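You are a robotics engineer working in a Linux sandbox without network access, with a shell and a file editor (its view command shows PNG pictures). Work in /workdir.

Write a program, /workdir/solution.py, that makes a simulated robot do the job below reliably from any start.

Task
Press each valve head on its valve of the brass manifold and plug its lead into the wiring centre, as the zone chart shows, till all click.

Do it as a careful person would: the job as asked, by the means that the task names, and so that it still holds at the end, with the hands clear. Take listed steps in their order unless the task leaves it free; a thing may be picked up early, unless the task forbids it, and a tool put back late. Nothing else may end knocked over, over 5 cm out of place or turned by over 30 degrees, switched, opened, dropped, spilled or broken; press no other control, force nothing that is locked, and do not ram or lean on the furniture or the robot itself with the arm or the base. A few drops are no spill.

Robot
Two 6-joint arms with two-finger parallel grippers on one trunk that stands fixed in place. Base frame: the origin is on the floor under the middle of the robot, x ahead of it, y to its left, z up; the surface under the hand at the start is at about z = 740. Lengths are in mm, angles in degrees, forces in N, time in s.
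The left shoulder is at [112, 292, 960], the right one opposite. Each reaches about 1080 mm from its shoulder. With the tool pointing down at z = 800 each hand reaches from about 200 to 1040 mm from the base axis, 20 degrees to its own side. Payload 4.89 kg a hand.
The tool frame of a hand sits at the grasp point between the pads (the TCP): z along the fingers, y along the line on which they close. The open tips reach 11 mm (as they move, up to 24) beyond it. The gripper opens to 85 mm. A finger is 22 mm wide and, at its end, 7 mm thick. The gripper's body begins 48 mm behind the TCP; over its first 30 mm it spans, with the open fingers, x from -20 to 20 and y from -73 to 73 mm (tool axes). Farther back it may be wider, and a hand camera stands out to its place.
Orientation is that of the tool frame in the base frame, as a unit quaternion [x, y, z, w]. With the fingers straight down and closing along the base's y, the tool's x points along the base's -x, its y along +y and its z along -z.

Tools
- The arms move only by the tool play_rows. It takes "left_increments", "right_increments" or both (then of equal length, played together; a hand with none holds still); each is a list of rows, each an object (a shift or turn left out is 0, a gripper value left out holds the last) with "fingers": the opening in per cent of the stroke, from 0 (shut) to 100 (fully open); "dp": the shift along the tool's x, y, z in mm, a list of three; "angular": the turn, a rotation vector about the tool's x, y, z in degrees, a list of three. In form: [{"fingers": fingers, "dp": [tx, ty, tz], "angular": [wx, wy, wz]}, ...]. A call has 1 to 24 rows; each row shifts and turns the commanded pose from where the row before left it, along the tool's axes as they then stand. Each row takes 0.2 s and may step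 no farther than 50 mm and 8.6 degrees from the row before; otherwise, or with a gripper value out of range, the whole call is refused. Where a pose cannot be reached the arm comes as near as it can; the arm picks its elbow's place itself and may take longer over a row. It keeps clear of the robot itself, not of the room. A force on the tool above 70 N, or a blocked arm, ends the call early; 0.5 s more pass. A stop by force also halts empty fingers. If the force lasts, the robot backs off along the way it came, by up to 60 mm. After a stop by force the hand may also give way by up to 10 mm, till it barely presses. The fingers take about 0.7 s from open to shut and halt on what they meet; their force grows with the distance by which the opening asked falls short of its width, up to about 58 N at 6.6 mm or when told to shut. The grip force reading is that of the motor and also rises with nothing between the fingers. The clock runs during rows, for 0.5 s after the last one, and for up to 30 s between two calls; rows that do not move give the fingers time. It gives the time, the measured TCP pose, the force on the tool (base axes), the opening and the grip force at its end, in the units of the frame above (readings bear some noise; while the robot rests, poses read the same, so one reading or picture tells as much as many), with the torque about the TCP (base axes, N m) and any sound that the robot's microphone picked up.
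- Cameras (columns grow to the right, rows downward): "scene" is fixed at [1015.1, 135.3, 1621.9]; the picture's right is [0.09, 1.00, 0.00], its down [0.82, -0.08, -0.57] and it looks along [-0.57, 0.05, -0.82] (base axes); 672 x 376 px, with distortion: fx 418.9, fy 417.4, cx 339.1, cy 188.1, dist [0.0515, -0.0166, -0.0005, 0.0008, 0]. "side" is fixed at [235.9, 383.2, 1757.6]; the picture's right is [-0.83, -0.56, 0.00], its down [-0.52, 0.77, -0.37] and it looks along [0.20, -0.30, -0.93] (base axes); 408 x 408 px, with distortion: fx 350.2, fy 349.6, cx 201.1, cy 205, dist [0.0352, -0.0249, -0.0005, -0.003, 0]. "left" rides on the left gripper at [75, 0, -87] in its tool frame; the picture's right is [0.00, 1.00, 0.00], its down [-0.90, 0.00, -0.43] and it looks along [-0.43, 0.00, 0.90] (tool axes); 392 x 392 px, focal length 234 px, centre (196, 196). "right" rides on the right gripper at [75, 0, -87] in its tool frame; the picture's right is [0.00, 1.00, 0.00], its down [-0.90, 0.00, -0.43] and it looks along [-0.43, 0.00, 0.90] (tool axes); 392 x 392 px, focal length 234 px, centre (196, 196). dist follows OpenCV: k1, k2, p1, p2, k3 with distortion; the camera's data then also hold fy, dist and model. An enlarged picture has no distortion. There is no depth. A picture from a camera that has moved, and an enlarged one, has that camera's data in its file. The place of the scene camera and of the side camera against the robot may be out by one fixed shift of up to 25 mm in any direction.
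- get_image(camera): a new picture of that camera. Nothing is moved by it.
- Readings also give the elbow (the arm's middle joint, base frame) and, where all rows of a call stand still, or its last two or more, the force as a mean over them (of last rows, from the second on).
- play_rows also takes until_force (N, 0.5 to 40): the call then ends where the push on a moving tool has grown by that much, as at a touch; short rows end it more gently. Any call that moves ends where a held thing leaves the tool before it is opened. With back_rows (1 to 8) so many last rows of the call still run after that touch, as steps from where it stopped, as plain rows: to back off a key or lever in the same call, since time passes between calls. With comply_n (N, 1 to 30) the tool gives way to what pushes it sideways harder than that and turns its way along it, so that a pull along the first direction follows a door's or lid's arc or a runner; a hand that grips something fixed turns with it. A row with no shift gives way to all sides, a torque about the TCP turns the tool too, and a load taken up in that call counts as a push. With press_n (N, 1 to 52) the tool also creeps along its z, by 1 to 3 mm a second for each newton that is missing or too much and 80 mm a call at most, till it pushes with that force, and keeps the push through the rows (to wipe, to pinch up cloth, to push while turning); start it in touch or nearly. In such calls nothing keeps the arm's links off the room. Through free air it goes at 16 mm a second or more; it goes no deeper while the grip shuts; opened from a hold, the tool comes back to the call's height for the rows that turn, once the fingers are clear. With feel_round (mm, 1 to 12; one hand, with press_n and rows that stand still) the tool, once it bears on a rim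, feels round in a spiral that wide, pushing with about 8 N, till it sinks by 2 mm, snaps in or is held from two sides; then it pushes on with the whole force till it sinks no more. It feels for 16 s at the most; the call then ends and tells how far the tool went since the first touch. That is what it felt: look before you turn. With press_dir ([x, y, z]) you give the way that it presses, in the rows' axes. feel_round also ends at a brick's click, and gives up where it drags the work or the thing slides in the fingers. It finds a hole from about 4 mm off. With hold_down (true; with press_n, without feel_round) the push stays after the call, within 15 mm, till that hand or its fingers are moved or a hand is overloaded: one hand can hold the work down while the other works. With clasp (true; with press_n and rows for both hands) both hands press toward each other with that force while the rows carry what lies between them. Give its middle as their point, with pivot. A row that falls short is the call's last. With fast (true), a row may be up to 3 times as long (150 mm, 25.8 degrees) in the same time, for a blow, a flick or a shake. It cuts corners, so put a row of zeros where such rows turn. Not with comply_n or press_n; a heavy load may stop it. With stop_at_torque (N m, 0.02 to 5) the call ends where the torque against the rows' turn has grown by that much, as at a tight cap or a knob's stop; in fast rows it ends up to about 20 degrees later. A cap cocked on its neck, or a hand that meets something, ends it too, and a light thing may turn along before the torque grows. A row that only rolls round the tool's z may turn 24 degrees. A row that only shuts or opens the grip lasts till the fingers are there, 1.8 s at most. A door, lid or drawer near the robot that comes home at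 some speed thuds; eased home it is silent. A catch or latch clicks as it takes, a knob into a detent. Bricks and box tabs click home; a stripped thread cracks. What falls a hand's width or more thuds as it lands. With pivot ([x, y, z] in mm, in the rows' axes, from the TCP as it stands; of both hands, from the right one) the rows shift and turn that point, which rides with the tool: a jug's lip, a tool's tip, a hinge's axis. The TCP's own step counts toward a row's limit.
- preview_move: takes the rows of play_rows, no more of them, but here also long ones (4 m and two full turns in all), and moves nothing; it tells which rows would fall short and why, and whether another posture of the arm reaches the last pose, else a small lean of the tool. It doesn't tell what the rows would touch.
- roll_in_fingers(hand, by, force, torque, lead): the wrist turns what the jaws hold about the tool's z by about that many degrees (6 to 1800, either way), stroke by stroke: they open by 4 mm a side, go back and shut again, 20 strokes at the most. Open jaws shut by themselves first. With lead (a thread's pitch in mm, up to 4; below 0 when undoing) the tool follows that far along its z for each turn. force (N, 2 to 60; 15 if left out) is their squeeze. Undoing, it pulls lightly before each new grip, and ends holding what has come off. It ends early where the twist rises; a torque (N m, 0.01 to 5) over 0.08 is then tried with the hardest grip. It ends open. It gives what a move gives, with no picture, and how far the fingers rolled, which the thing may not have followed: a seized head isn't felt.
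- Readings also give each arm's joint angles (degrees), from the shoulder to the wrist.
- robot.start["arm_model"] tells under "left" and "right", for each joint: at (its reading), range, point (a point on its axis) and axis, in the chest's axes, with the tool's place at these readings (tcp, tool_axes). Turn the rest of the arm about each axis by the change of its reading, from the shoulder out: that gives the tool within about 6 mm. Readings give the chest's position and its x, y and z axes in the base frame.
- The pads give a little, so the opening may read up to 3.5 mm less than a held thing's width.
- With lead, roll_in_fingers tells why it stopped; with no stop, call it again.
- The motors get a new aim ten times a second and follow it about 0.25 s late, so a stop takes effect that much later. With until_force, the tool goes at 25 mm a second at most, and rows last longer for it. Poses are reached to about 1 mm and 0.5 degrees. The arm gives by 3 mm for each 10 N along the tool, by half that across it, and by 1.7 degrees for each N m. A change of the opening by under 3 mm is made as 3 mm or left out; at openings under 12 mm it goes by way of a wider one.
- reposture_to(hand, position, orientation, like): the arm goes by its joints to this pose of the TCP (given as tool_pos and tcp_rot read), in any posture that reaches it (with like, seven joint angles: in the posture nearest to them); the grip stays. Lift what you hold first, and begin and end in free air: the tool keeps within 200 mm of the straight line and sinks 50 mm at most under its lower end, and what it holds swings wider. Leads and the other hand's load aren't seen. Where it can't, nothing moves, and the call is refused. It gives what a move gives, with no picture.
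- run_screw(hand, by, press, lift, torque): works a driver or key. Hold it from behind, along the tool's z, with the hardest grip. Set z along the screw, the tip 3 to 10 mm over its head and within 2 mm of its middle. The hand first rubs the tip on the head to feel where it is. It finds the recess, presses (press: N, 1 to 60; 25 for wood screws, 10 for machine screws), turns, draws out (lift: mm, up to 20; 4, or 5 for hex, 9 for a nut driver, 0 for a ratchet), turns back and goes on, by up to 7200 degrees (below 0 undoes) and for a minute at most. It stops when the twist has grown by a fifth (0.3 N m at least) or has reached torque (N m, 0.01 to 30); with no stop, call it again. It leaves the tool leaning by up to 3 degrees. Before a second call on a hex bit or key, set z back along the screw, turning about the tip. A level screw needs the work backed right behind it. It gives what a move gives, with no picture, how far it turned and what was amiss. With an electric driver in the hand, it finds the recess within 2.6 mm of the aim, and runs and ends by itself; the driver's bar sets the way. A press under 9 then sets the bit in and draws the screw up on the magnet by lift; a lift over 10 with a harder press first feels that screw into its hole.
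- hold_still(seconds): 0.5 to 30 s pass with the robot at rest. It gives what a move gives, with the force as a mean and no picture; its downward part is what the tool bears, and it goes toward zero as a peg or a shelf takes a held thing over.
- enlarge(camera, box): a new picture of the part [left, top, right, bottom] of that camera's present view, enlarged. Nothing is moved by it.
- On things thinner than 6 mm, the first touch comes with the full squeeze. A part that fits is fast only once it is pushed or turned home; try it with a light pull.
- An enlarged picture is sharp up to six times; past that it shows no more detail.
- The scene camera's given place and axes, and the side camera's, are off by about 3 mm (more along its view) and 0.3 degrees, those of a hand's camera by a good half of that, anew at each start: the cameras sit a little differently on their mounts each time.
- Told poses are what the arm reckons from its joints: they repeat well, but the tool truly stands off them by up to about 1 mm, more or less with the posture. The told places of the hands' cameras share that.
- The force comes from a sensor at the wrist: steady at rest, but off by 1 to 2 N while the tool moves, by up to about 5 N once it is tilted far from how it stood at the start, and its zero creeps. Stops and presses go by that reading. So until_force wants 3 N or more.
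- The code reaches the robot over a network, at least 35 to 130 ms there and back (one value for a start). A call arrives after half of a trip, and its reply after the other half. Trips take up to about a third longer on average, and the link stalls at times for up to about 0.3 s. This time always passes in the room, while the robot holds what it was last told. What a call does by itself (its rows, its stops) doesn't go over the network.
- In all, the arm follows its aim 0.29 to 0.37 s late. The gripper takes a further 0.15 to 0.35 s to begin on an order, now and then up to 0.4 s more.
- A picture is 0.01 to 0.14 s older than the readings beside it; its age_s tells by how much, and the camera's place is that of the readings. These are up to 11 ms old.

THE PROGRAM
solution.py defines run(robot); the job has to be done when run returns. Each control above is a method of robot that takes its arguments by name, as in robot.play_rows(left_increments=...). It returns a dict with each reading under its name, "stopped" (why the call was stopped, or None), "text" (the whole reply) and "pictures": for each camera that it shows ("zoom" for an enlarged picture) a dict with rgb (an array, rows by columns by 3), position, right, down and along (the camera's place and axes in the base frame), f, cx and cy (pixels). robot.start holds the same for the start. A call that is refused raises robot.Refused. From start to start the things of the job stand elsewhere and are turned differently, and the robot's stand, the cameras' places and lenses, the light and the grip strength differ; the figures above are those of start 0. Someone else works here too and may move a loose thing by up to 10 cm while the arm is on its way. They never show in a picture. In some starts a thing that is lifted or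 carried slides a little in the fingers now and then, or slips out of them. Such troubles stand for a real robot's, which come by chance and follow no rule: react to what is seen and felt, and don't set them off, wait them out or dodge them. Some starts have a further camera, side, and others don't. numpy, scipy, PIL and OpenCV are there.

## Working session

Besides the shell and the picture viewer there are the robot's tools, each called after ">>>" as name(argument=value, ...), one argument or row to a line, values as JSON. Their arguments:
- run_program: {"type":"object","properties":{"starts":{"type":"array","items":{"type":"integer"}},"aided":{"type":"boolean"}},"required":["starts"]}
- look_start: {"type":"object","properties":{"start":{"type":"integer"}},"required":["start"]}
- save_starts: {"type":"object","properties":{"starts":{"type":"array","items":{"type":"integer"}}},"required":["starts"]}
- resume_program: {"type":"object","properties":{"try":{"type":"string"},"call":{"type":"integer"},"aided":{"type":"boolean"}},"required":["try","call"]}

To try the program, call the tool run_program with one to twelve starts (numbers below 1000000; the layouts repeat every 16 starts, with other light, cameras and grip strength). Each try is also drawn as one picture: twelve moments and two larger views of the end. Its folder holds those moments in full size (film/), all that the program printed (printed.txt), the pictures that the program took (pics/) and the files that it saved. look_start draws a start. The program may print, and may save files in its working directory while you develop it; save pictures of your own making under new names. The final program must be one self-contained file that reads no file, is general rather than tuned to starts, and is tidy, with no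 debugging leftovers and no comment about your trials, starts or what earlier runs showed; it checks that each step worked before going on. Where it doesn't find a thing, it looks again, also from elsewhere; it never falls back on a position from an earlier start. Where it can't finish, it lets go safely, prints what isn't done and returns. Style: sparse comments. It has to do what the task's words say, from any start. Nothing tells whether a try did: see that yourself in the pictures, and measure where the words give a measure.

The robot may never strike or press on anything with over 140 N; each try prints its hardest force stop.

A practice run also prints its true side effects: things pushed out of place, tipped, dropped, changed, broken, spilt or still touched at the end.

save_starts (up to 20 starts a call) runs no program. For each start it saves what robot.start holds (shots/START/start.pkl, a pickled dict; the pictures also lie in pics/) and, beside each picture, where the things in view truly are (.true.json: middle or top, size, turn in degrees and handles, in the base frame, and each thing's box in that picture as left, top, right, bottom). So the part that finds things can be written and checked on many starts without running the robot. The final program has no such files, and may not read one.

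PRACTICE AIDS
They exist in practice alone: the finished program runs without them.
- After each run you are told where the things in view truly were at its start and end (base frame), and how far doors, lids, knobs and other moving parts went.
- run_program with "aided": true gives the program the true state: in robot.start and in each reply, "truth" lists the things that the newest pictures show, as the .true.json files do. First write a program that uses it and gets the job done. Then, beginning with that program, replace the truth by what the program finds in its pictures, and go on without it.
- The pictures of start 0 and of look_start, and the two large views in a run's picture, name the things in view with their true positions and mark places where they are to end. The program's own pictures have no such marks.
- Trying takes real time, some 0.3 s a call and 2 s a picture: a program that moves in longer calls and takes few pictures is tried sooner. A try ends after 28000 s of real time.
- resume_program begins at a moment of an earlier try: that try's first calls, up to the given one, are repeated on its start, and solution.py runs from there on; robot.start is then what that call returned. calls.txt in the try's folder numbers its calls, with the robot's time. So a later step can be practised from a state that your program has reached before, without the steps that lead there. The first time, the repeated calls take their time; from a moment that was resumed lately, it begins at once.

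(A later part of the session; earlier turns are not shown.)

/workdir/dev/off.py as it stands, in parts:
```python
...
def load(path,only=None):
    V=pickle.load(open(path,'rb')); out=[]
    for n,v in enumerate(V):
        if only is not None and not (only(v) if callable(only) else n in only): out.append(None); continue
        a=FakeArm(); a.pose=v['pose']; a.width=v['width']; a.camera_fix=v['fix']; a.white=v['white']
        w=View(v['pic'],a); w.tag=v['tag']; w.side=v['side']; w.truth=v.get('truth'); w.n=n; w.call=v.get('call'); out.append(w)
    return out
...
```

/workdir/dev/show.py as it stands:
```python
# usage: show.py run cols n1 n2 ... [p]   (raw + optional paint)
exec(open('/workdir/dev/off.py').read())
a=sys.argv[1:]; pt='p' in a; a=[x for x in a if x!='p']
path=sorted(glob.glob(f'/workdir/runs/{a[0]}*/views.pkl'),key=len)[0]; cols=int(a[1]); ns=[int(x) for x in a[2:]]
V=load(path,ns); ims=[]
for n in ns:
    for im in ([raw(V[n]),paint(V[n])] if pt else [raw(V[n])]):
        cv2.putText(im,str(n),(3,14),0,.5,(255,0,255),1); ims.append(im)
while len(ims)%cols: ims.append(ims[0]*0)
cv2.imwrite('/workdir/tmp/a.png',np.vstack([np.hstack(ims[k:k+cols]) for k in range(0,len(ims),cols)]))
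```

>>> run_program(
  starts=[8,33,42,43,47,32,34,35,37,41,46,44],
  aided=true,
)

```text
start 8: the program ran to its end; ended at 1446 s after 852 calls; force stops 0; side effects: none; picture: runs/018_start8/film.png
truly, at the start (base frame, mm): green valve lead middle [442.0, 55.0, 747.0]; green valve head middle [562.0, -112.0, 761.0], turned -137.0 degrees; green zone plug middle [408.0, 134.0, 748.0], turned 180.0 degrees; red valve lead middle [475.0, -96.0, 744.0]; red valve head middle [564.0, 6.0, 761.0], turned 100.0 degrees; red zone plug middle [510.0, -34.0, 748.0], turned 0.0 degrees; blue valve lead middle [295.0, -54.0, 709.0]; blue valve head middle [390.0, 44.0, 761.0], turned -77.0 degrees; blue zone plug middle [402.0, -126.0, 748.0], turned -25.0 degrees; yellow valve lead middle [483.0, 333.0, 745.0]; yellow valve head middle [320.0, 227.0, 762.0], turned 29.0 degrees; yellow zone plug middle [508.0, 147.0, 748.0], turned 174.0 degrees
truly, at the end (base frame, mm): green valve lead middle [544.0, 22.0, 799.0]; green valve head middle [625.0, 293.0, 856.0], turned -54.0 degrees; green zone plug middle [585.0, -174.0, 783.0], turned -92.0 degrees; red valve lead middle [526.0, 10.0, 783.0]; red valve head middle [625.0, 231.0, 856.0], turned -75.0 degrees; red zone plug middle [586.0, -75.0, 783.0], turned -90.0 degrees; blue valve lead middle [507.0, -60.0, 792.0]; blue valve head middle [625.0, 169.0, 856.0], turned -59.0 degrees; blue zone plug middle [586.0, -225.0, 784.0], turned -90.0 degrees; yellow valve lead middle [527.0, -45.0, 793.0]; yellow valve head middle [625.0, 107.0, 856.0], turned -88.0 degrees; yellow zone plug middle [585.0, -124.0, 784.0], turned 88.0 degrees
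Trying again: the green head is not where it was
All heads and plugs have clicked home.

start 33: the program ran to its end; ended at 1246 s after 706 calls; force stops 0; side effects: none; picture: runs/018_start33/film.png
truly, at the start (base frame, mm): green valve lead middle [612.0, 32.0, 753.0]; green valve head middle [674.0, -91.0, 761.0], turned -166.0 degrees; green zone plug middle [513.0, 106.0, 748.0], turned 180.0 degrees; red valve lead middle [511.0, -119.0, 744.0]; red valve head middle [446.0, 53.0, 761.0], turned 176.0 degrees; red zone plug middle [545.0, -64.0, 748.0], turned -11.0 degrees; blue valve lead middle [477.0, -260.0, 744.0]; blue valve head middle [425.0, -75.0, 761.0], turned -85.0 degrees; blue zone plug middle [499.0, -114.0, 748.0], turned -6.0 degrees; yellow valve lead middle [628.0, 304.0, 743.0]; yellow valve head middle [572.0, 138.0, 766.0], turned 170.0 degrees; yellow zone plug middle [624.0, 138.0, 748.0], turned 170.0 degrees
truly, at the end (base frame, mm): green valve lead middle [630.0, 4.0, 794.0]; green valve head middle [725.0, 243.0, 856.0], turned -55.0 degrees; green zone plug middle [685.0, -225.0, 785.0], turned 144.0 degrees; red valve lead middle [636.0, -13.0, 769.0]; red valve head middle [725.0, 181.0, 856.0], turned -76.0 degrees; red zone plug middle [686.0, -125.0, 784.0], turned -90.0 degrees; blue valve lead middle [582.0, -87.0, 772.0]; blue valve head middle [725.0, 119.0, 856.0], turned -62.0 degrees; blue zone plug middle [686.0, -275.0, 784.0], turned -90.0 degrees; yellow valve lead middle [605.0, -104.0, 789.0]; yellow valve head middle [725.0, 57.0, 856.0], turned -90.0 degrees; yellow zone plug middle [685.0, -175.0, 783.0], turned -91.0 degrees
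Trying again: a lead lies between the green plug and its socket
All heads and plugs have clicked home.

start 42: the program ran to its end; ended at 2409 s after 1399 calls; force stops 0; side effects: none; picture: runs/018_start42/film.png
truly, at the start (base frame, mm): green valve lead middle [266.0, 173.0, 744.0]; green valve head middle [339.0, 26.0, 761.0], turned 12.0 degrees; green zone plug middle [327.0, 126.0, 748.0], turned 169.0 degrees; red valve lead middle [383.0, -245.0, 744.0]; red valve head middle [472.0, -129.0, 761.0], turned 171.0 degrees; red zone plug middle [410.0, -84.0, 748.0], turned 0.0 degrees; blue valve lead middle [358.0, -125.0, 751.0]; blue valve head middle [237.0, -66.0, 761.0], turned 59.0 degrees; blue zone plug middle [317.0, -111.0, 748.0], turned -2.0 degrees; yellow valve lead middle [331.0, 212.0, 747.0]; yellow valve head middle [248.0, 56.0, 762.0], turned 173.0 degrees; yellow zone plug middle [394.0, 162.0, 748.0], turned -162.0 degrees; zone chart middle [691.0, 0.0, 876.0], turned -91.0 degrees
truly, at the end (base frame, mm): green valve lead middle [432.0, -22.0, 790.0]; green valve head middle [525.0, 243.0, 856.0], turned -55.0 degrees; green zone plug middle [483.0, -226.0, 785.0], turned -88.0 degrees; red valve lead middle [429.0, -48.0, 789.0]; red valve head middle [525.0, 181.0, 856.0], turned -80.0 degrees; red zone plug middle [486.0, -125.0, 784.0], turned -90.0 degrees; blue valve lead middle [372.0, -113.0, 767.0]; blue valve head middle [525.0, 119.0, 856.0], turned -59.0 degrees; blue zone plug middle [180.0, -212.0, 747.0], turned 56.0 degrees; yellow valve lead middle [467.0, -110.0, 791.0]; yellow valve head middle [525.0, 57.0, 856.0], turned -86.0 degrees; yellow zone plug middle [484.0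, -176.0, 785.0], turned 92.0 degrees
Trying again: the blue head slipped
Trying again: something is in the way of the yellow plug
Trying again: the fingers did not close cleanly on the yellow plug
Trying again: the fingers did not close cleanly on the yellow plug
Trying again: the fingers did not close cleanly on the yellow plug
Trying again: something is in the way of the yellow lead
Trying again: the blue plug is not where it was
Trying again: there is no room to grasp the blue plug
Trying again: the blue plug is not where it was
Not done: the blue plug.

start 43: the program ran to its end; ended at 1500 s after 821 calls; force stops 0; side effects: none; picture: runs/018_start43/film.png
truly, at the start (base frame, mm): green valve lead middle [455.0, 118.0, 745.0]; green valve head middle [373.0, 2.0, 761.0], turned 109.0 degrees; green zone plug middle [414.0, 79.0, 748.0], turned -169.0 degrees; red valve lead middle [484.0, -303.0, 746.0]; red valve head middle [573.0, -150.0, 761.0], turned 167.0 degrees; red zone plug middle [510.0, -184.0, 748.0], turned 0.0 degrees; blue valve lead middle [417.0, -237.0, 745.0]; blue valve head middle [407.0, -83.0, 762.0], turned -50.0 degrees; blue zone plug middle [357.0, -100.0, 748.0], turned -1.0 degrees; yellow valve lead middle [562.0, 83.0, 757.0]; yellow valve head middle [490.0, -6.0, 761.0], turned -94.0 degrees; yellow zone plug middle [502.0, 60.0, 748.0], turned 170.0 degrees; zone chart middle [854.0, 25.0, 876.0], turned -104.0 degrees
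truly, at the end (base frame, mm): green valve lead middle [524.0, -107.0, 782.0]; green valve head middle [625.0, 143.0, 856.0], turned -56.0 degrees; green zone plug middle [586.0, -325.0, 785.0], turned -90.0 degrees; red valve lead middle [545.0, -65.0, 789.0]; red valve head middle [625.0, 81.0, 856.0], turned -78.0 degrees; red zone plug middle [586.0, -225.0, 784.0], turned -90.0 degrees; blue valve lead middle [531.0, -187.0, 784.0]; blue valve head middle [625.0, 19.0, 856.0], turned -58.0 degrees; blue zone plug middle [586.0, -375.0, 784.0], turned -90.0 degrees; yellow valve lead middle [501.0, -184.0, 767.0]; yellow valve head middle [625.0, -43.0, 856.0], turned -91.0 degrees; yellow zone plug middle [586.0, -275.0, 784.0], turned -90.0 degrees
Trying again: something is in the way of the red head
All heads and plugs have clicked home.

start 47: the program ran to its end; ended at 1154 s after 660 calls; force stops 0; side effects: none; picture: runs/018_start47/film.png
truly, at the start (base frame, mm): green valve lead middle [536.0, 39.0, 756.0]; green valve head middle [395.0, -39.0, 762.0], turned 99.0 degrees; green zone plug middle [492.0, 89.0, 748.0], turned 175.0 degrees; red valve lead middle [434.0, 6.0, 748.0]; red valve head middle [360.0, 62.0, 761.0], turned 95.0 degrees; red zone plug middle [521.0, -113.0, 748.0], turned -13.0 degrees; blue valve lead middle [574.0, -222.0, 750.0]; blue valve head middle [602.0, -66.0, 761.0], turned -10.0 degrees; blue zone plug middle [461.0, -121.0, 748.0], turned -13.0 degrees; yellow valve lead middle [492.0, 177.0, 746.0]; yellow valve head middle [497.0, 21.0, 761.0], turned 0.0 degrees; yellow zone plug middle [551.0, 120.0, 748.0], turned -170.0 degrees; zone chart middle [910.0, 118.0, 876.0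], turned -81.0 degrees
truly, at the end (base frame, mm): green valve lead middle [592.0, -5.0, 789.0]; green valve head middle [675.0, 243.0, 856.0], turned -59.0 degrees; green zone plug middle [635.0, -225.0, 783.0], turned -90.0 degrees; red valve lead middle [591.0, 50.0, 774.0]; red valve head middle [675.0, 181.0, 856.0], turned -74.0 degrees; red zone plug middle [636.0, -125.0, 784.0], turned -90.0 degrees; blue valve lead middle [583.0, -117.0, 785.0]; blue valve head middle [675.0, 119.0, 856.0], turned -68.0 degrees; blue zone plug middle [636.0, -275.0, 784.0], turned -90.0 degrees; yellow valve lead middle [588.0, 16.0, 787.0]; yellow valve head middle [675.0, 57.0, 856.0], turned -90.0 degrees; yellow zone plug middle [636.0, -175.0, 784.0], turned -90.0 degrees
All heads and plugs have clicked home.

start 32: the program ran to its end; ended at 1543 s after 868 calls; force stops 0; side effects: none; picture: runs/018_start32/film.png
truly, at the start (base frame, mm): green valve lead middle [416.0, 373.0, 745.0]; green valve head middle [392.0, 198.0, 761.0], turned 1.0 degrees; green zone plug middle [349.0, 294.0, 748.0], turned 159.0 degrees; red valve lead middle [454.0, -135.0, 744.0]; red valve head middle [532.0, -9.0, 761.0], turned 158.0 degrees; red zone plug middle [487.0, 7.0, 748.0], turned -2.0 degrees; blue valve lead middle [298.0, -46.0, 727.0]; blue valve head middle [409.0, 109.0, 762.0], turned -21.0 degrees; blue zone plug middle [374.0, 18.0, 748.0], turned -28.0 degrees; yellow valve lead middle [434.0, 231.0, 745.0]; yellow valve head middle [315.0, 101.0, 762.0], turned 114.0 degrees; yellow zone plug middle [517.0, 166.0, 748.0], turned 175.0 degrees; zone chart middle [855.0, 201.0, 876.0], turned -84.0 degrees
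truly, at the end (base frame, mm): green valve lead middle [546.0, 77.0, 799.0]; green valve head middle [625.0, 343.0, 856.0], turned -54.0 degrees; green zone plug middle [585.0, -125.0, 785.0], turned -90.0 degrees; red valve lead middle [478.0, 111.0, 769.0]; red valve head middle [625.0, 281.0, 856.0], turned -79.0 degrees; red zone plug middle [586.0, -25.0, 784.0], turned -90.0 degrees; blue valve lead middle [489.0, 9.0, 766.0]; blue valve head middle [625.0, 219.0, 856.0], turned -60.0 degrees; blue zone plug middle [586.0, -175.0, 784.0], turned -90.0 degrees; yellow valve lead middle [474.0, 70.0, 763.0]; yellow valve head middle [625.0, 157.0, 856.0], turned -86.0 degrees; yellow zone plug middle [586.0, -75.0, 784.0], turned -90.0 degrees
Trying again: there is no room to grasp the red head
Trying again: the blue head slipped
Trying again: there is no room to grasp the red head
Trying again: the red head does not come to rest as it should
Trying again: something is in the way of the yellow plug
All heads and plugs have clicked home.

start 34: the program ran to its end; ended at 1471 s after 876 calls; force stops 0; side effects: none; picture: runs/018_start34/film.png
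truly, at the start (base frame, mm): green valve lead middle [382.0, 115.0, 752.0]; green valve head middle [464.0, 35.0, 761.0], turned -88.0 degrees; green zone plug middle [458.0, 135.0, 748.0], turned 180.0 degrees; red valve lead middle [533.0, -258.0, 745.0]; red valve head middle [602.0, -151.0, 761.0], turned 12.0 degrees; red zone plug middle [552.0, -76.0, 748.0], turned 8.0 degrees; blue valve lead middle [498.0, -131.0, 746.0]; blue valve head middle [560.0, 8.0, 761.0], turned -40.0 degrees; blue zone plug middle [467.0, -58.0, 748.0], turned -5.0 degrees; yellow valve lead middle [499.0, 212.0, 745.0]; yellow valve head middle [386.0, 49.0, 761.0], turned -15.0 degrees; yellow zone plug middle [583.0, 122.0, 748.0], turned 174.0 degrees; zone chart middle [905.0, 17.0, 876.0], turned -96.0 degrees
truly, at the end (base frame, mm): green valve lead middle [566.0, 48.0, 782.0]; green valve head middle [675.0, 293.0, 856.0], turned -58.0 degrees; green zone plug middle [636.0, -175.0, 784.0], turned 90.0 degrees; red valve lead middle [513.0, 86.0, 769.0]; red valve head middle [675.0, 231.0, 856.0], turned -76.0 degrees; red zone plug middle [636.0, -75.0, 784.0], turned -90.0 degrees; blue valve lead middle [560.0, -3.0, 772.0]; blue valve head middle [675.0, 169.0, 856.0], turned -62.0 degrees; blue zone plug middle [636.0, -225.0, 784.0], turned -90.0 degrees; yellow valve lead middle [533.0, -27.0, 779.0]; yellow valve head middle [675.0, 107.0, 856.0], turned -96.0 degrees; yellow zone plug middle [635.0, -125.0, 785.0], turned 90.0 degrees
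Trying again: the green plug slipped
All heads and plugs have clicked home.

start 35: the program ran to its end; ended at 1596 s after 880 calls; force stops 0; side effects: none; picture: runs/018_start35/film.png
truly, at the start (base frame, mm): green valve lead middle [451.0, 16.0, 760.0]; green valve head middle [494.0, -131.0, 766.0], turned 124.0 degrees; green zone plug middle [458.0, 84.0, 748.0], turned 180.0 degrees; red valve lead middle [569.0, -172.0, 747.0]; red valve head middle [604.0, -62.0, 761.0], turned -169.0 degrees; red zone plug middle [559.0, -79.0, 748.0], turned -8.0 degrees; blue valve lead middle [425.0, -213.0, 744.0]; blue valve head middle [346.0, -60.0, 761.0], turned -29.0 degrees; blue zone plug middle [440.0, -88.0, 748.0], turned -1.0 degrees; yellow valve lead middle [509.0, 227.0, 749.0]; yellow valve head middle [390.0, 66.0, 761.0], turned -166.0 degrees; yellow zone plug middle [566.0, 88.0, 748.0], turned 172.0 degrees
truly, at the end (base frame, mm): green valve lead middle [615.0, 21.0, 815.0]; green valve head middle [675.0, 243.0, 856.0], turned -56.0 degrees; green zone plug middle [636.0, -225.0, 784.0], turned -91.0 degrees; red valve lead middle [592.0, -8.0, 782.0]; red valve head middle [675.0, 181.0, 856.0], turned 87.0 degrees; red zone plug middle [636.0, -125.0, 784.0], turned -90.0 degrees; blue valve lead middle [577.0, -97.0, 774.0]; blue valve head middle [675.0, 119.0, 856.0], turned -60.0 degrees; blue zone plug middle [635.0, -275.0, 784.0], turned -90.0 degrees; yellow valve lead middle [535.0, -75.0, 773.0]; yellow valve head middle [675.0, 57.0, 856.0], turned -92.0 degrees; yellow zone plug middle [636.0, -175.0, 784.0], turned -50.0 degrees
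Trying again: something is in the way of the yellow plug
Trying again: something is in the way of the yellow plug
Trying again: something is in the way of the yellow lead
Trying again: the green plug is held back
All heads and plugs have clicked home.

start 37: the program ran to its end; ended at 1385 s after 790 calls; force stops 0; side effects: none; picture: runs/018_start37/film.png
truly, at the start (base frame, mm): green valve lead middle [395.0, 187.0, 748.0]; green valve head middle [418.0, 15.0, 761.0], turned -163.0 degrees; green zone plug middle [429.0, 94.0, 748.0], turned -176.0 degrees; red valve lead middle [435.0, -158.0, 745.0]; red valve head middle [503.0, -51.0, 761.0], turned 96.0 degrees; red zone plug middle [523.0, -127.0, 748.0], turned 20.0 degrees; blue valve lead middle [361.0, -231.0, 744.0]; blue valve head middle [328.0, -55.0, 761.0], turned -119.0 degrees; blue zone plug middle [425.0, -72.0, 748.0], turned -19.0 degrees; yellow valve lead middle [441.0, 221.0, 745.0]; yellow valve head middle [316.0, 68.0, 761.0], turned 75.0 degrees; yellow zone plug middle [519.0, 56.0, 748.0], turned 160.0 degrees; zone chart middle [835.0, -35.0, 876.0], turned -84.0 degrees
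truly, at the end (base frame, mm): green valve lead middle [507.0, 8.0, 776.0]; green valve head middle [625.0, 243.0, 856.0], turned -59.0 degrees; green zone plug middle [586.0, -225.0, 784.0], turned -90.0 degrees; red valve lead middle [489.0, 31.0, 761.0]; red valve head middle [625.0, 181.0, 856.0], turned -76.0 degrees; red zone plug middle [586.0, -125.0, 784.0], turned -90.0 degrees; blue valve lead middle [485.0, -77.0, 767.0]; blue valve head middle [625.0, 119.0, 856.0], turned -61.0 degrees; blue zone plug middle [586.0, -275.0, 784.0], turned -91.0 degrees; yellow valve lead middle [490.0, -4.0, 773.0]; yellow valve head middle [625.0, 57.0, 856.0], turned -89.0 degrees; yellow zone plug middle [586.0, -175.0, 784.0], turned -90.0 degrees
Trying again: something is in the way of the yellow plug
Trying again: something is in the way of the yellow plug
Trying again: the blue plug slipped
All heads and plugs have clicked home.

start 41: the program ran to its end; ended at 1527 s after 908 calls; force stops 0; side effects: none; picture: runs/018_start41/film.png
truly, at the start (base frame, mm): green valve lead middle [388.0, 351.0, 744.0]; green valve head middle [317.0, 198.0, 761.0], turned -4.0 degrees; green zone plug middle [396.0, 218.0, 748.0], turned 179.0 degrees; red valve lead middle [354.0, -37.0, 742.0]; red valve head middle [395.0, 50.0, 761.0], turned 99.0 degrees; red zone plug middle [510.0, -34.0, 748.0], turned 0.0 degrees; blue valve lead middle [334.0, -122.0, 740.0]; blue valve head middle [456.0, 14.0, 761.0], turned 165.0 degrees; blue zone plug middle [408.0, -34.0, 748.0], turned 0.0 degrees; yellow valve lead middle [491.0, 294.0, 743.0]; yellow valve head middle [447.0, 134.0, 766.0], turned 159.0 degrees; yellow zone plug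 middle [499.0, 124.0, 748.0], turned 159.0 degrees; zone chart middle [808.0, -36.0, 876.0], turned -94.0 degrees
truly, at the end (base frame, mm): green valve lead middle [513.0, 57.0, 778.0]; green valve head middle [625.0, 293.0, 856.0], turned -54.0 degrees; green zone plug middle [586.0, -175.0, 784.0], turned -90.0 degrees; red valve lead middle [488.0, 35.0, 768.0]; red valve head middle [625.0, 231.0, 856.0], turned -77.0 degrees; red zone plug middle [586.0, -75.0, 784.0], turned -90.0 degrees; blue valve lead middle [505.0, -57.0, 777.0]; blue valve head middle [625.0, 169.0, 856.0], turned -33.0 degrees; blue zone plug middle [585.0, -225.0, 783.0], turned -90.0 degrees; yellow valve lead middle [522.0, -61.0, 786.0]; yellow valve head middle [625.0, 107.0, 856.0], turned -89.0 degrees; yellow zone plug middle [586.0, -125.0, 784.0], turned -91.0 degrees
Trying again: there is no room to grasp the yellow plug
Trying again: there is no room to grasp the yellow plug
All heads and plugs have clicked home.

start 46: the program ran to its end; ended at 1411 s after 816 calls; force stops 0; side effects: none; picture: runs/018_start46/film.png
truly, at the start (base frame, mm): green valve lead middle [344.0, 176.0, 703.0]; green valve head middle [392.0, 111.0, 762.0], turned -135.0 degrees; green zone plug middle [475.0, 152.0, 748.0], turned -149.0 degrees; red valve lead middle [557.0, -199.0, 746.0]; red valve head middle [579.0, -17.0, 761.0], turned 117.0 degrees; red zone plug middle [597.0, -113.0, 748.0], turned 24.0 degrees; blue valve lead middle [389.0, -237.0, 744.0]; blue valve head middle [421.0, -62.0, 761.0], turned 138.0 degrees; blue zone plug middle [440.0, -191.0, 748.0], turned -32.0 degrees; yellow valve lead middle [509.0, 192.0, 744.0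]; yellow valve head middle [443.0, 20.0, 761.0], turned -76.0 degrees; yellow zone plug middle [553.0, 74.0, 748.0], turned 175.0 degrees
truly, at the end (base frame, mm): green valve lead middle [558.0, -3.0, 803.0]; green valve head middle [675.0, 243.0, 856.0], turned -55.0 degrees; green zone plug middle [636.0, -225.0, 784.0], turned -90.0 degrees; red valve lead middle [601.0, -18.0, 794.0]; red valve head middle [675.0, 181.0, 856.0], turned -77.0 degrees; red zone plug middle [636.0, -125.0, 784.0], turned -90.0 degrees; blue valve lead middle [537.0, -95.0, 778.0]; blue valve head middle [675.0, 119.0, 856.0], turned -69.0 degrees; blue zone plug middle [636.0, -275.0, 784.0], turned -90.0 degrees; yellow valve lead middle [542.0, -37.0, 779.0]; yellow valve head middle [675.0, 57.0, 856.0], turned -95.0 degrees; yellow zone plug middle [635.0, -175.0, 785.0], turned -90.0 degrees
Trying again: the yellow plug is held back
Trying again: a lead lies between the yellow plug and its socket
Trying again: a lead lies between the yellow plug and its socket
All heads and plugs have clicked home.

start 44: the program ran to its end; ended at 1153 s after 660 calls; force stops 0; side effects: none; picture: runs/018_start44/film.png
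truly, at the start (base frame, mm): green valve lead middle [304.0, 111.0, 711.0]; green valve head middle [331.0, 20.0, 762.0], turned -147.0 degrees; green zone plug middle [413.0, 44.0, 748.0], turned -175.0 degrees; red valve lead middle [456.0, -243.0, 744.0]; red valve head middle [523.0, -122.0, 761.0], turned 122.0 degrees; red zone plug middle [477.0, -154.0, 748.0], turned 13.0 degrees; blue valve lead middle [363.0, -246.0, 744.0]; blue valve head middle [355.0, -72.0, 761.0], turned 135.0 degrees; blue zone plug middle [403.0, -134.0, 748.0], turned -7.0 degrees; yellow valve lead middle [571.0, 83.0, 762.0]; yellow valve head middle [502.0, 31.0, 761.0], turned -90.0 degrees; yellow zone plug middle [499.0, 105.0, 748.0], turned 170.0 degrees; zone chart middle [849.0, 22.0, 876.0], turned -90.0 degrees
truly, at the end (base frame, mm): green valve lead middle [513.0, -52.0, 790.0]; green valve head middle [625.0, 193.0, 856.0], turned -55.0 degrees; green zone plug middle [586.0, -275.0, 784.0], turned -90.0 degrees; red valve lead middle [484.0, -56.0, 765.0]; red valve head middle [625.0, 131.0, 856.0], turned -74.0 degrees; red zone plug middle [586.0, -175.0, 784.0], turned -90.0 degrees; blue valve lead middle [485.0, -129.0, 770.0]; blue valve head middle [625.0, 69.0, 856.0], turned -55.0 degrees; blue zone plug middle [585.0, -325.0, 785.0], turned -90.0 degrees; yellow valve lead middle [511.0, -78.0, 774.0]; yellow valve head middle [625.0, 7.0, 856.0], turned -90.0 degrees; yellow zone plug middle [586.0, -225.0, 784.0], turned -90.0 degrees
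All heads and plugs have clicked home.
```

```bash
cd /workdir; cp -r src tmp/src_v17; grep -n "plug" runs/018_start42/log.txt | head -1; sed -n '/=== .* plug /,$p' runs/018_start42/log.txt | cut -c1-175 | grep -v "heard @.*snap" | head -120
```

```text
62:======== @474 v99 plug red
======== @474 v99 plug red
find @484 v102 red plug [ 444.4 -117.1  748. ] tilt 90 ax -38 ex 0 m 0.90 err [0.4 0.9 0. ] T90/-127.0 
run @485 v102 [ 432.3 -107.7  772.1] left fit cost 14 open 34 tilt 30->30 goal [ 485.3 -124.8  784.4]
sight_hold @495 v104 d [-0. -0. -0.] ang 2.0 c 0.63 w 15.9 | nominal err [ 0.7  0.9 -0.3] T90/-90.0 | seen err [ 0.7  0.9 -0.3] T 
press @510 v104 True off [1.5 0.4 0. ] F [-19.9   5.9   3.7] 
survey @527 v108 gp [337 103 748] t83; yp [423 146 748] t90; bp [528  88 748] t0 ![182.0, 16.0, 565.0] GUESS 
======== @527 v108 plug yellow
find @536 v111 yellow plug [422.3 144.4 748. ] tilt 90 ax -57 ex 0 m 0.85 err [-0.7  0.4  0. ] T90/-147.0 
run @537 v111 [413.9 157.3 772.1] right fit cost 93 open 34 tilt 30->30 goal [ 485.3 -174.8  784.4]
   stop @541 row 12 (right hand): touch [3.3 0.7 2.4]
SETBACK @544 v112 something is in the way of the yellow plug
survey @558 v116 gp [338  97 748] t90; yp [431 144 748] t90; bp [510 112 748] t0 ![186.0, 16.0, 564.0] GUESS 
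======== @558 v116 plug yellow
find @568 v119 yellow plug [431.7 142.  748. ] tilt 90 ax -53 ex 0 m 0.86 err [-0.3  1.   0. ] T90/-143.0 
run @569 v119 [402.4 193.  766.5] right tow cost 126 open 18 tilt 0->0 goal [362.4 -39.7 785. ]
   stop @572 row 5 (right hand): touch [0.2 0.1 0.3]
grip @574 v119 w 2.8 z 764.0 
   heard @579 thud [0.1 0.6 0.3]
survey @591 v123 gp [420  19 748] t90; yp [396  34 760] t100 ![400.0, 41.0, 759.0]; bp [186  -2 748] t0 ![179.0, 3.0, 514.0] GUESS 
======== @591 v123 plug yellow
find @600 v126 yellow plug [399.4  41.8 757.6] tilt 137 ax 95 ex 76 m 0.68 err [-0.6  0.8 -1.4] T41/-94.0 
run @601 v126 [404.7  49.  784.8] left fit cost 137 open 34 tilt 20->30 goal [ 485.3 -174.8  784.4]
grip @606 v127 w 3.2 z 786.0 
SETBACK @609 v127 the fingers did not close cleanly on the yellow plug
survey @622 v131 gp [422  10 748] t90; yp [396  15 770] t90 ![399.0, 38.0, 755.0]; bp [519  94 748] t0 ![182.0, 4.0, 516.0] GUESS 
======== @622 v131 plug yellow
find @633 v134 yellow plug [398.7  40.5 745. ] tilt 94 ax -121 ex -36 m 0.68 err [ -0.3   2.5 -10. ] T56/-77.0 
run @634 v134 [367.   46.5 784.8] left tow cost 198 open 18 tilt 0->0 goal [ 348.4 -262.5  785. ]
grip @638 v134 w 2.0 z 780.4 
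survey @656 v138 gp [423   9 748] t90; yp [ 358 -202  753] t114; bp [525  97 748] t0 ![181.0, -3.0, 523.0] GUESS 
======== @656 v138 plug yellow
find @665 v141 yellow plug [ 358.  -202.7  753.4] tilt 119 ax 114 ex 100 m 0.73 err [ 0.   0.3 -0.6] T59/23.0 
run @666 v141 [ 358.2 -197.3  774.1] right lay cost 75 open 34 tilt 18->12 goal [ 409.6 -194.6  748. ]
sight_hold @676 v143 d [ 0.4 -0.1  0.5] ang -3.6 c 0.59 w 15.9 | nominal err [ 0.4  0.2 -1.3] T92/-100.0 | seen err [ 0.8  0.1 -0.8] T 
   stop @678 row 12 (right hand): touch [1.8 0.1 0.1]
find @690 v146 yellow plug [408.1 -88.9 753.2] tilt 109 ax -105 ex -167 m 0.75 err [0.1 0.1 2.2] T90/-13.0 
run @691 v146 [397.  -82.6 776.2] right fit cost 106 open 34 tilt 29->20 goal [ 485.3 -174.8  784.4]
grip @697 v147 w 0.0 z 777.7 
SETBACK @700 v147 the fingers did not close cleanly on the yellow plug
survey @713 v151 gp [423  10 748] t90; bp [403  42 754] t110 ![181.0, -3.0, 523.0]; yp [408 -85 750] t90 
======== @713 v151 plug yellow
find @723 v154 yellow plug [408.7 -85.6 751.5] tilt 90 ax 69 ex -21 m 0.88 err [-0.3  0.4  0.5] T90/-21.0 
run @724 v154 [367.8 -73.2 768.8] right tow cost 219 open 18 tilt 0->0 goal [ 360.6 -284.4  785. ]
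grip @728 v154 w 2.0 z 764.3 
   stop @729 row 12 (right hand): touch [3.1 5.9 0.4]
survey @745 v158 gp [443  21 748] t90; yp [ 391 -166  748] t90; bp [189   4 748] t0 ![181.0, -3.0, 523.0] GUESS 
======== @745 v158 plug yellow
find @754 v161 yellow plug [ 391.6 -165.5  748. ] tilt 90 ax -143 ex 0 m 0.90 err [-0.4  0.5  0. ] T90/-53.0 
run @755 v161 [ 391.6 -165.5  766.9] left lay cost 180 open 34 tilt 0->0 goal [ 389.6 -164.6  748. ]
way @762 v162 z 960 for 190 
sight_hold @767 v163 d [-0.2  0.  -0.1] ang 1.7 c 0.57 w 15.9 | nominal err [ 0.4  1.  -0.7] T90/79.0 | seen err [ 0.2  1.1 -0.8] T 
   stop @769 row 12 (left hand): touch [ 0.4 -0.6  1.5]
find @781 v166 yellow plug [ 384.6 -153.9  757. ] tilt 124 ax 8 ex -48 m 0.70 err [0.6 1.1 0. ] T55/75.0 
run @782 v166 [ 384.2 -169.4  781. ] left fit cost 215 open 34 tilt 34->30 goal [ 485.3 -174.8  784.4]
grip @787 v167 w 0.0 z 781.0 
SETBACK @790 v167 the fingers did not close cleanly on the yellow plug
survey @804 v171 gp [443  21 748] t90; yp [ 384 -148  748] t90; bp [513  82 748] t0 ![174.0, -5.0, 513.0] GUESS 
======== @804 v171 plug yellow
find @814 v174 yellow plug [ 383.4 -146.3  751.4] tilt 97 ax 12 ex -61 m 0.87 err [ 0.4  0.7 -0.6] T84/99.0 
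run @815 v174 [ 354.8 -147.8  768. ] left tow cost 227 open 18 tilt 0->0 goal [ 406.1 -241.7  785. ]
   stop @817 row 6 (left hand): touch [-0.3  0.4  2.2]
SETBACK @820 v174 something is in the way of the yellow lead
survey @833 v178 gp [442  20 754] t81 ![445.0, 20.0, 748.0]; yp [ 383 -149  751] t98; bp [183 -20 748] t0 ![174.0, -5.0, 513.0] GUESS 
======== @833 v178 plug yellow
find @842 v181 yellow plug [ 383.1 -149.2  752.4] tilt 97 ax 11 ex -61 m 0.86 err [ 0.1 -0.2  0.4] T84/98.0 
run @843 v181 [ 393.5 -155.7  773.8] right lay cost 189 open 25 tilt 30->15 goal [ 379.6 -154.6  748. ]
sight_hold @853 v183 d [-0.4 -0.1 -0.1] ang -12.7 c 0.60 w 15.9 | nominal err [-0.4  0.5  3.3] T92/100.0 | seen err [-0.8  0.4  3.1] T 
   stop @855 row 11 (right hand): touch [-0.6  0.   1.7]
find @867 v186 yellow plug [ 378.2 -155.4  748. ] tilt 90 ax 9 ex 0 m 0.89 err [ 0.2 -0.4  0. ] T90/98.0 
run @868 v186 [ 371.7 -156.4  771.6] right fit cost 160 open 34 tilt 12->12 goal [ 485.3 -174.8  784.4]
sight_hold @878 v188 d [0.2 0.  0.2] ang -3.1 c 0.61 w 15.9 | nominal err [0.1 0.8 0.7] T90/90.0 | seen err [0.3 0.8 0.9] T90/ 
press @893 v188 True off [-0.   0.5  0.2] F [-25.3   1.9   4.7] 
survey @910 v192 gp [445  20 748] t90; bp [186 -20 748] t0 ![174.0, -5.0, 513.0] GUESS 
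======== @910 v192 plug blue
find @920 v195 None 
SETBACK @920 v195 the blue plug is not where it was
survey @933 v199 gp [442  21 750] t74; bp [504  88 748] t0 ![174.0, -5.0, 513.0] GUESS 
======== @933 v199 plug blue
find @942 v202 None 
run @943 v202 [460.2  84.1 835.4] left tow cost 181 open 18 tilt 0->0 goal [ 331.8 -234.3  785. ]
grip @947 v202 w 3.2 z 831.5 
   stop @948 row 2 (left hand): touch [3.7 2.2 2.2]
survey @964 v206 gp [442  22 749] t76; bp [504  85 748] t0 ![174.0, -5.0, 512.0] GUESS 
======== @964 v206 plug blue
find @974 v209 None 
run @975 v209 [460.3  81.1 835.8] left tow cost 211 open 18 tilt 0->0 goal [ 317.2 -110.   785. ]
grip @979 v209 w 2.8 z 832.1 
   stop @980 row 2 (left hand): touch [1.9 1.1 2. ]
survey @996 v213 gp [442  22 749] t80; bp [525  94 748] t0 ![174.0, -5.0, 512.0] GUESS 
======== @996 v213 plug blue
find @1006 v216 None 
run @1007 v216 [449.5  77.5 832.7] left tow cost 259 open 18 tilt 0->0 goal [ 296.8 -123.9  785. ]
grip @1011 v216 w 2.8 z 828.8 
   stop @1012 row 2 (left hand): touch [3.9 2.3 3.6]
survey @1029 v220 gp [443  22 748] t89; bp [513  88 748] t0 ![174.0, -5.0, 511.0] GUESS 
======== @1029 v220 plug blue
find @1039 v223 None 
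run @1040 v223 [448.4  76.2 833.3] left tow cost 289 open 18 tilt 0->0 goal [ 303.6 -120.5  785. ]
grip @1044 v223 w 2.8 z 829.0 
   stop @1045 row 2 (left hand): touch [4.2 2.5 2. ]
survey @1061 v227 gp [444  22 748] t99; bp [507  85 748] t0 ![174.0, -5.0, 511.0] GUESS 
======== @1061 v227 plug blue
find @1071 v230 None 
run @1072 v230 [425.7  71.5 828.1] left tow cost 335 open 18 tilt 0->0 goal [ 286.  -140.4  785. ]
grip @1076 v230 w 2.0 z 823.9 
   stop @1077 row 2 (left hand): touch [4.8 2.  3.5]
survey @1093 v234 gp [443  22 748] t90; bp [525  94 748] t0 ![174.0, -5.0, 509.0] GUESS 
======== @1093 v234 plug blue
find @1103 v237 None 
run @1104 v237 [451.   74.4 835.7] left tow cost 375 open 18 tilt 0->0 goal [271.2  96.2 785. ]
grip @1108 v237 w 2.8 z 831.8 
   stop @1109 row 2 (left hand): touch [4.3 3.5 2.8]
survey @1127 v241 gp [444  22 746] t100; bp [513  88 748] t0 ![174.0, -5.0, 509.0] GUESS 
======== @1127 v241 plug blue
find @1137 v244 None 
run @1138 v244 [444.1  75.3 835.2] left tow cost 439 open 18 tilt 0->0 goal [251.8 101.2 785. ]
grip @1142 v244 w 2.8 z 831.8 
   stop @1143 row 2 (left hand): touch [4.2 2.9 2.3]
survey @1159 v248 gp [444  22 747] t100; bp [513  88 748] t0 ![174.0, -5.0, 509.0] GUESS 
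======== @1159 v248 plug blue
```

```bash
cd /workdir; sed -n '1,61p' runs/018_start42/log.txt | cut -c1-215 | grep -v "heard @.*snap\|^press\|stop @" ; tail -32 runs/018_start42/log.txt | cut -c1-175; python3 - <<'E'
import pickle
V=pickle.load(open('/workdir/runs/018_start42/views.pkl','rb')); last=None
for n,v in enumerate(V):
    t=v['truth'].get('blue zone plug')
    if t and t['centre']!=last and n<110: last=t['centre']; print(n,v['call'],last)
E
```

```text
__init__ @85 v26 (array([524.8, 150.7, 740. ]), array([ 499.3, -199.8,  740. ]), array([728. , -25.7, 879. ]), np.float64(189.60000000000036), np.float64(0.1), np.float64(-0.0)) (4.5s)
survey @98 v30 gh [338  27 761] t90; rh [ 472 -128  761] t90; bh [236 -67 761] t90; yh [247  56 761] t90; gp [326 125 748] t90; rp [ 413 -155  748] t90 ![410.0, -84.0, 748.0]; bp [ 316 -111  748] t90; yp [394 163 74
======== @98 v30 head blue
find @108 v33 blue head [237.3 -64.9 761.3] tilt 90 ax -31 ex 59 m 0.87 err [0.3 1.1 0.3] T90/59.0 
run @109 v33 [251.1 -73.2 769.7] left stand cost 136 open 61 tilt 40->50 goal [359.6 275.4 766. ]
sight_hold @119 v35 d [-0.7 -1.8 -3.4] ang 4.0 c 0.69 w 42.0 | nominal err [0.3 1.  2.9] T3/59.0 | seen err [-0.3 -0.9 -0.4] T 
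find @135 v38 blue head [360.  276.2 766. ] tilt 0 ax 0 ex -30 m 0.90 err [-1.   0.2  0. ] T0/59.0 
run @136 v38 [360.  276.2 785. ] right fit cost 2 open 61 tilt 0->0 goal [524.9 119.7 856. ]
way @142 v39 z 1010 for 240 
SETBACK @146 v39 the blue head slipped
survey @160 v43 gh [338  27 761] t90; rh [ 473 -128  761] t90; bh [363 302 766] t0; yh [248  57 761] t90; gp [326 125 748] t90; rp [410 -84 748] t90; bp [ 312 -107  748] t90; yp [393 162 748] t90 (4.2s)
======== @160 v43 head yellow
find @169 v46 yellow head [249.1  58.3 763.8] tilt 86 ax -7 ex 83 m 0.90 err [0.1 0.3 0.8] T88/111.0 
run @170 v46 [258.6  57.1 772.9] left stand cost 153 open 61 tilt 36->50 goal [269.6 195.4 766. ]
sight_hold @180 v48 d [-0.   1.7 -0.8] ang 3.6 c 0.67 w 42.8 | nominal err [-0.7 -1.6  0.8] T1/-95.0 | seen err [-0.7  0.1  0. ] T 
find @194 v51 yellow head [269.6 197.7 766. ] tilt 0 ax 0 ex 172 m 0.91 err [-0.4  0.7  0. ] T0/-96.0 
run @195 v51 [269.6 197.7 785. ] left fit cost 15 open 61 tilt 0->0 goal [525.   57.7 856. ]
way @201 v52 z 1010 for 240 
sight_hold @206 v53 d [ 0.3 -0.1 -0.1] ang 0.1 c 0.67 w 42.8 | nominal err [ 0.   0.9 -0.4] T1/-85.0 | seen err [ 0.3  0.8 -0.5] T 
survey @240 v57 gh [338  27 761] t90; rh [ 473 -128  761] t90; bh [363 302 766] t0; gp [326 126 748] t90; rp [410 -84 748] t90; bp [ 312 -107  748] t90; yp [394 167 748] t90 (3.8s)
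======== @240 v57 head red
find @250 v60 red head [ 472.8 -128.4  761.3] tilt 90 ax 82 ex 172 m 0.87 err [-0.2  0.6 -0.7] T90/171.0 
run @251 v60 [ 471.5 -128.2  766.1] left lay cost 263 open 70 tilt 15->0 goal [349.6 -54.6 761.3]
sight_hold @262 v62 d [-0.1 -0.  -0.7] ang 0.0 c 0.68 w 52.0 | nominal err [0.5 1.  1.2] T90/11.0 | seen err [0.4 1.  0.5] T90/ 
find @276 v65 red head [345.4 -55.1 761.3] tilt 90 ax 99 ex -171 m 0.87 err [-0.6  0.9 -0.7] T90/-170.0 
run @277 v65 [342.8 -39.2 769.7] left stand cost 130 open 61 tilt 40->50 goal [349.6 -54.6 766. ]
sight_hold @286 v67 d [-0.2  0.5  3.2] ang 1.6 c 0.77 w 42.8 | nominal err [0.7 0.2 0.6] T0/-73.0 | seen err [0.5 0.7 3.7] T0/- 
find @300 v70 red head [350.  -55.4 766. ] tilt 0 ax 0 ex -164 m 0.93 err [-0.   0.6  0. ] T0/-72.0 
run @301 v70 [350.  -55.4 785. ] left fit cost 5 open 61 tilt 0->0 goal [524.8 181.7 856. ]
way @307 v71 z 1010 for 240 
sight_hold @312 v72 d [ 0.3 -0.3 -0.8] ang 0.1 c 0.74 w 42.8 | nominal err [-0.2  0.1 -0. ] T1/-76.0 | seen err [ 0.  -0.2 -0.8] T 
survey @342 v76 gh [338  27 761] t90; bh [363 302 766] t0; gp [326 126 748] t90; rp [ 448 -115  748] t90; bp [ 200 -114  748] t90; yp [393 167 748] t90 (3.5s)
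======== @342 v76 head green
find @351 v79 green head [338.6  26.4 761.3] tilt 90 ax 102 ex -168 m 0.88 err [-0.4  0.4 -0.7] T90/12.0 
run @352 v79 [335.2  42.1 769.7] right stand cost 97 open 61 tilt 40->50 goal [339.6  25.4 766. ]
sight_hold @361 v81 d [-0.   1.1 -0.7] ang 2.4 c 0.70 w 42.8 | nominal err [-0.6  1.5  0.1] T0/-89.0 | seen err [-0.6  2.5 -0.5] T 
find @377 v84 green head [340.1  25.6 766. ] tilt 0 ax 0 ex -179 m 0.91 err [0.1 0.6 0. ] T0/-89.0 
run @378 v84 [340.1  25.6 785. ] left fit cost 2 open 61 tilt 0->0 goal [524.7 243.7 856. ]
way @385 v85 z 1010 for 240 
sight_hold @390 v86 d [ 0.  -0.4 -0.1] ang 0.5 c 0.71 w 42.4 | nominal err [-0.5  1.  -0.6] T0/-56.0 | seen err [-0.5  0.7 -0.7] T 
survey @422 v90 bh [363 302 766] t0; gp [326 127 748] t90; rp [ 444 -118  748] t90; bp [ 200 -114  748] t90; yp [388 206 748] t90 ![395.0, 167.0, 748.0] (2.4s)
======== @422 v90 head blue
find @432 v93 blue head [363.  302.4 766. ] tilt 0 ax 0 ex -58 m 0.91 err [-0.   0.4  0. ] T0/32.0 
run @433 v93 [363.  302.4 785. ] left fit cost 55 open 61 tilt 0->0 goal [524.9 119.7 856. ]
way @438 v94 z 920 for 150 
sight_hold @443 v95 d [0.  0.  0.1] ang 0.4 c 0.72 w 42.4 | nominal err [-0.   1.1 -0.3] T0/-59.0 | seen err [-0.   1.1 -0.2] T 
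survey @474 v99 gp [331 119 748] t94; rp [ 444 -118  748] t90; bp [ 200 -112  748] t90; yp [424 147 744] t102 ![423.0, 144.0, 748.0] (2.2s)
SETBACK @1235 v265 there is no room to grasp the blue plug
survey @1248 v269 gp [444  21 748] t90; bp [189 -35 748] t0 ![174.0, -5.0, 509.0] GUESS 
======== @1248 v269 plug blue
find @1257 v272 None 
SETBACK @1257 v272 the blue plug is not where it was
survey @1270 v276 gp [445  21 748] t90 
======== @1270 v276 plug green
find @1279 v279 green plug [444.9  20.6 748. ] tilt 90 ax -54 ex 0 m 0.86 err [-0.1  0.6  0. ] T90/-145.0 
run @1280 v279 [398.4  72.8 766.5] left tow cost 129 open 18 tilt 0->0 goal [ 359.  -209.9  785. ]
   stop @1283 row 5 (left hand): touch [0.2 1.5 2.5]
grip @1285 v279 w 0.8 z 768.1 
   stop @1286 row 6 (left hand): touch [2.8 4.7 2.4]
survey @1303 v283 gp [443  19 748] t90 
======== @1303 v283 plug green
find @1313 v286 green plug [444.4  19.  748. ] tilt 90 ax -51 ex 0 m 0.86 err [0.4 1.  0. ] T90/-141.0 
run @1314 v286 [384.3  73.8 766.5] left tow cost 167 open 18 tilt 0->0 goal [ 356.9 -228.9  785. ]
   stop @1317 row 5 (left hand): touch [0.8 0.5 1.4]
grip @1319 v286 w 2.4 z 763.8 
   stop @1320 row 18 (left hand): touch [2.2 3.6 1.2]
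   stop @1323 row 4 (left hand): touch [ 3.2  8.2 -0.9]
   stop @1324 row 2 (left hand): touch [ 2.8  7.8 -1.5]
   stop @1325 row 1 (left hand): touch [ 2.3  9.2 -0.9]
   heard @1326 thud [0.5 0.1 1.3]
survey @1339 v290 gp [ 331 -103  749] t86; bp [ 178 -211  748] t90 
======== @1339 v290 plug green
find @1348 v293 green plug [ 331.9 -102.3  748. ] tilt 90 ax -67 ex 0 m 0.86 err [-0.1 -0.3  0. ] T90/-157.0 
run @1349 v293 [327.9 -92.8 772.2] right fit cost 90 open 34 tilt 20->20 goal [ 485.3 -224.8  784.4]
sight_hold @1359 v295 d [-0.1 -0.  -0.1] ang 0.0 c 0.58 w 15.9 | nominal err [ 0.5  0.8 -0.3] T90/-90.0 | seen err [ 0.4  0.8 -0.4] T 
   heard @1381 snap [-50.7  -2.2   8.7]
press @1381 v295 True off [2.3 0.4 1. ] F [-50.7  -2.2   8.7] 
inspect @1398 v299 fitted 7 
calls 1399 views 299
0 4 [317.0, -111.0, 748.0]
34 119 [314.0, -108.0, 748.0]
39 149 [312.0, -107.0, 748.0]
61 262 [219.0, -120.0, 749.0]
62 270 [218.0, -120.0, 748.0]
66 286 [219.0, -120.0, 748.0]
71 312 [201.0, -114.0, 748.0]
94 443 [202.0, -111.0, 748.0]
103 495 [177.0, 38.0, 568.0]
104 517 [182.0, 16.0, 565.0]
```

```bash
cd /workdir; python3 dev/show.py 018_start42 4 27 28 54 55 73 74 96 97 105 106 189 190 199 200 201 202
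```

```text
(no output)
```

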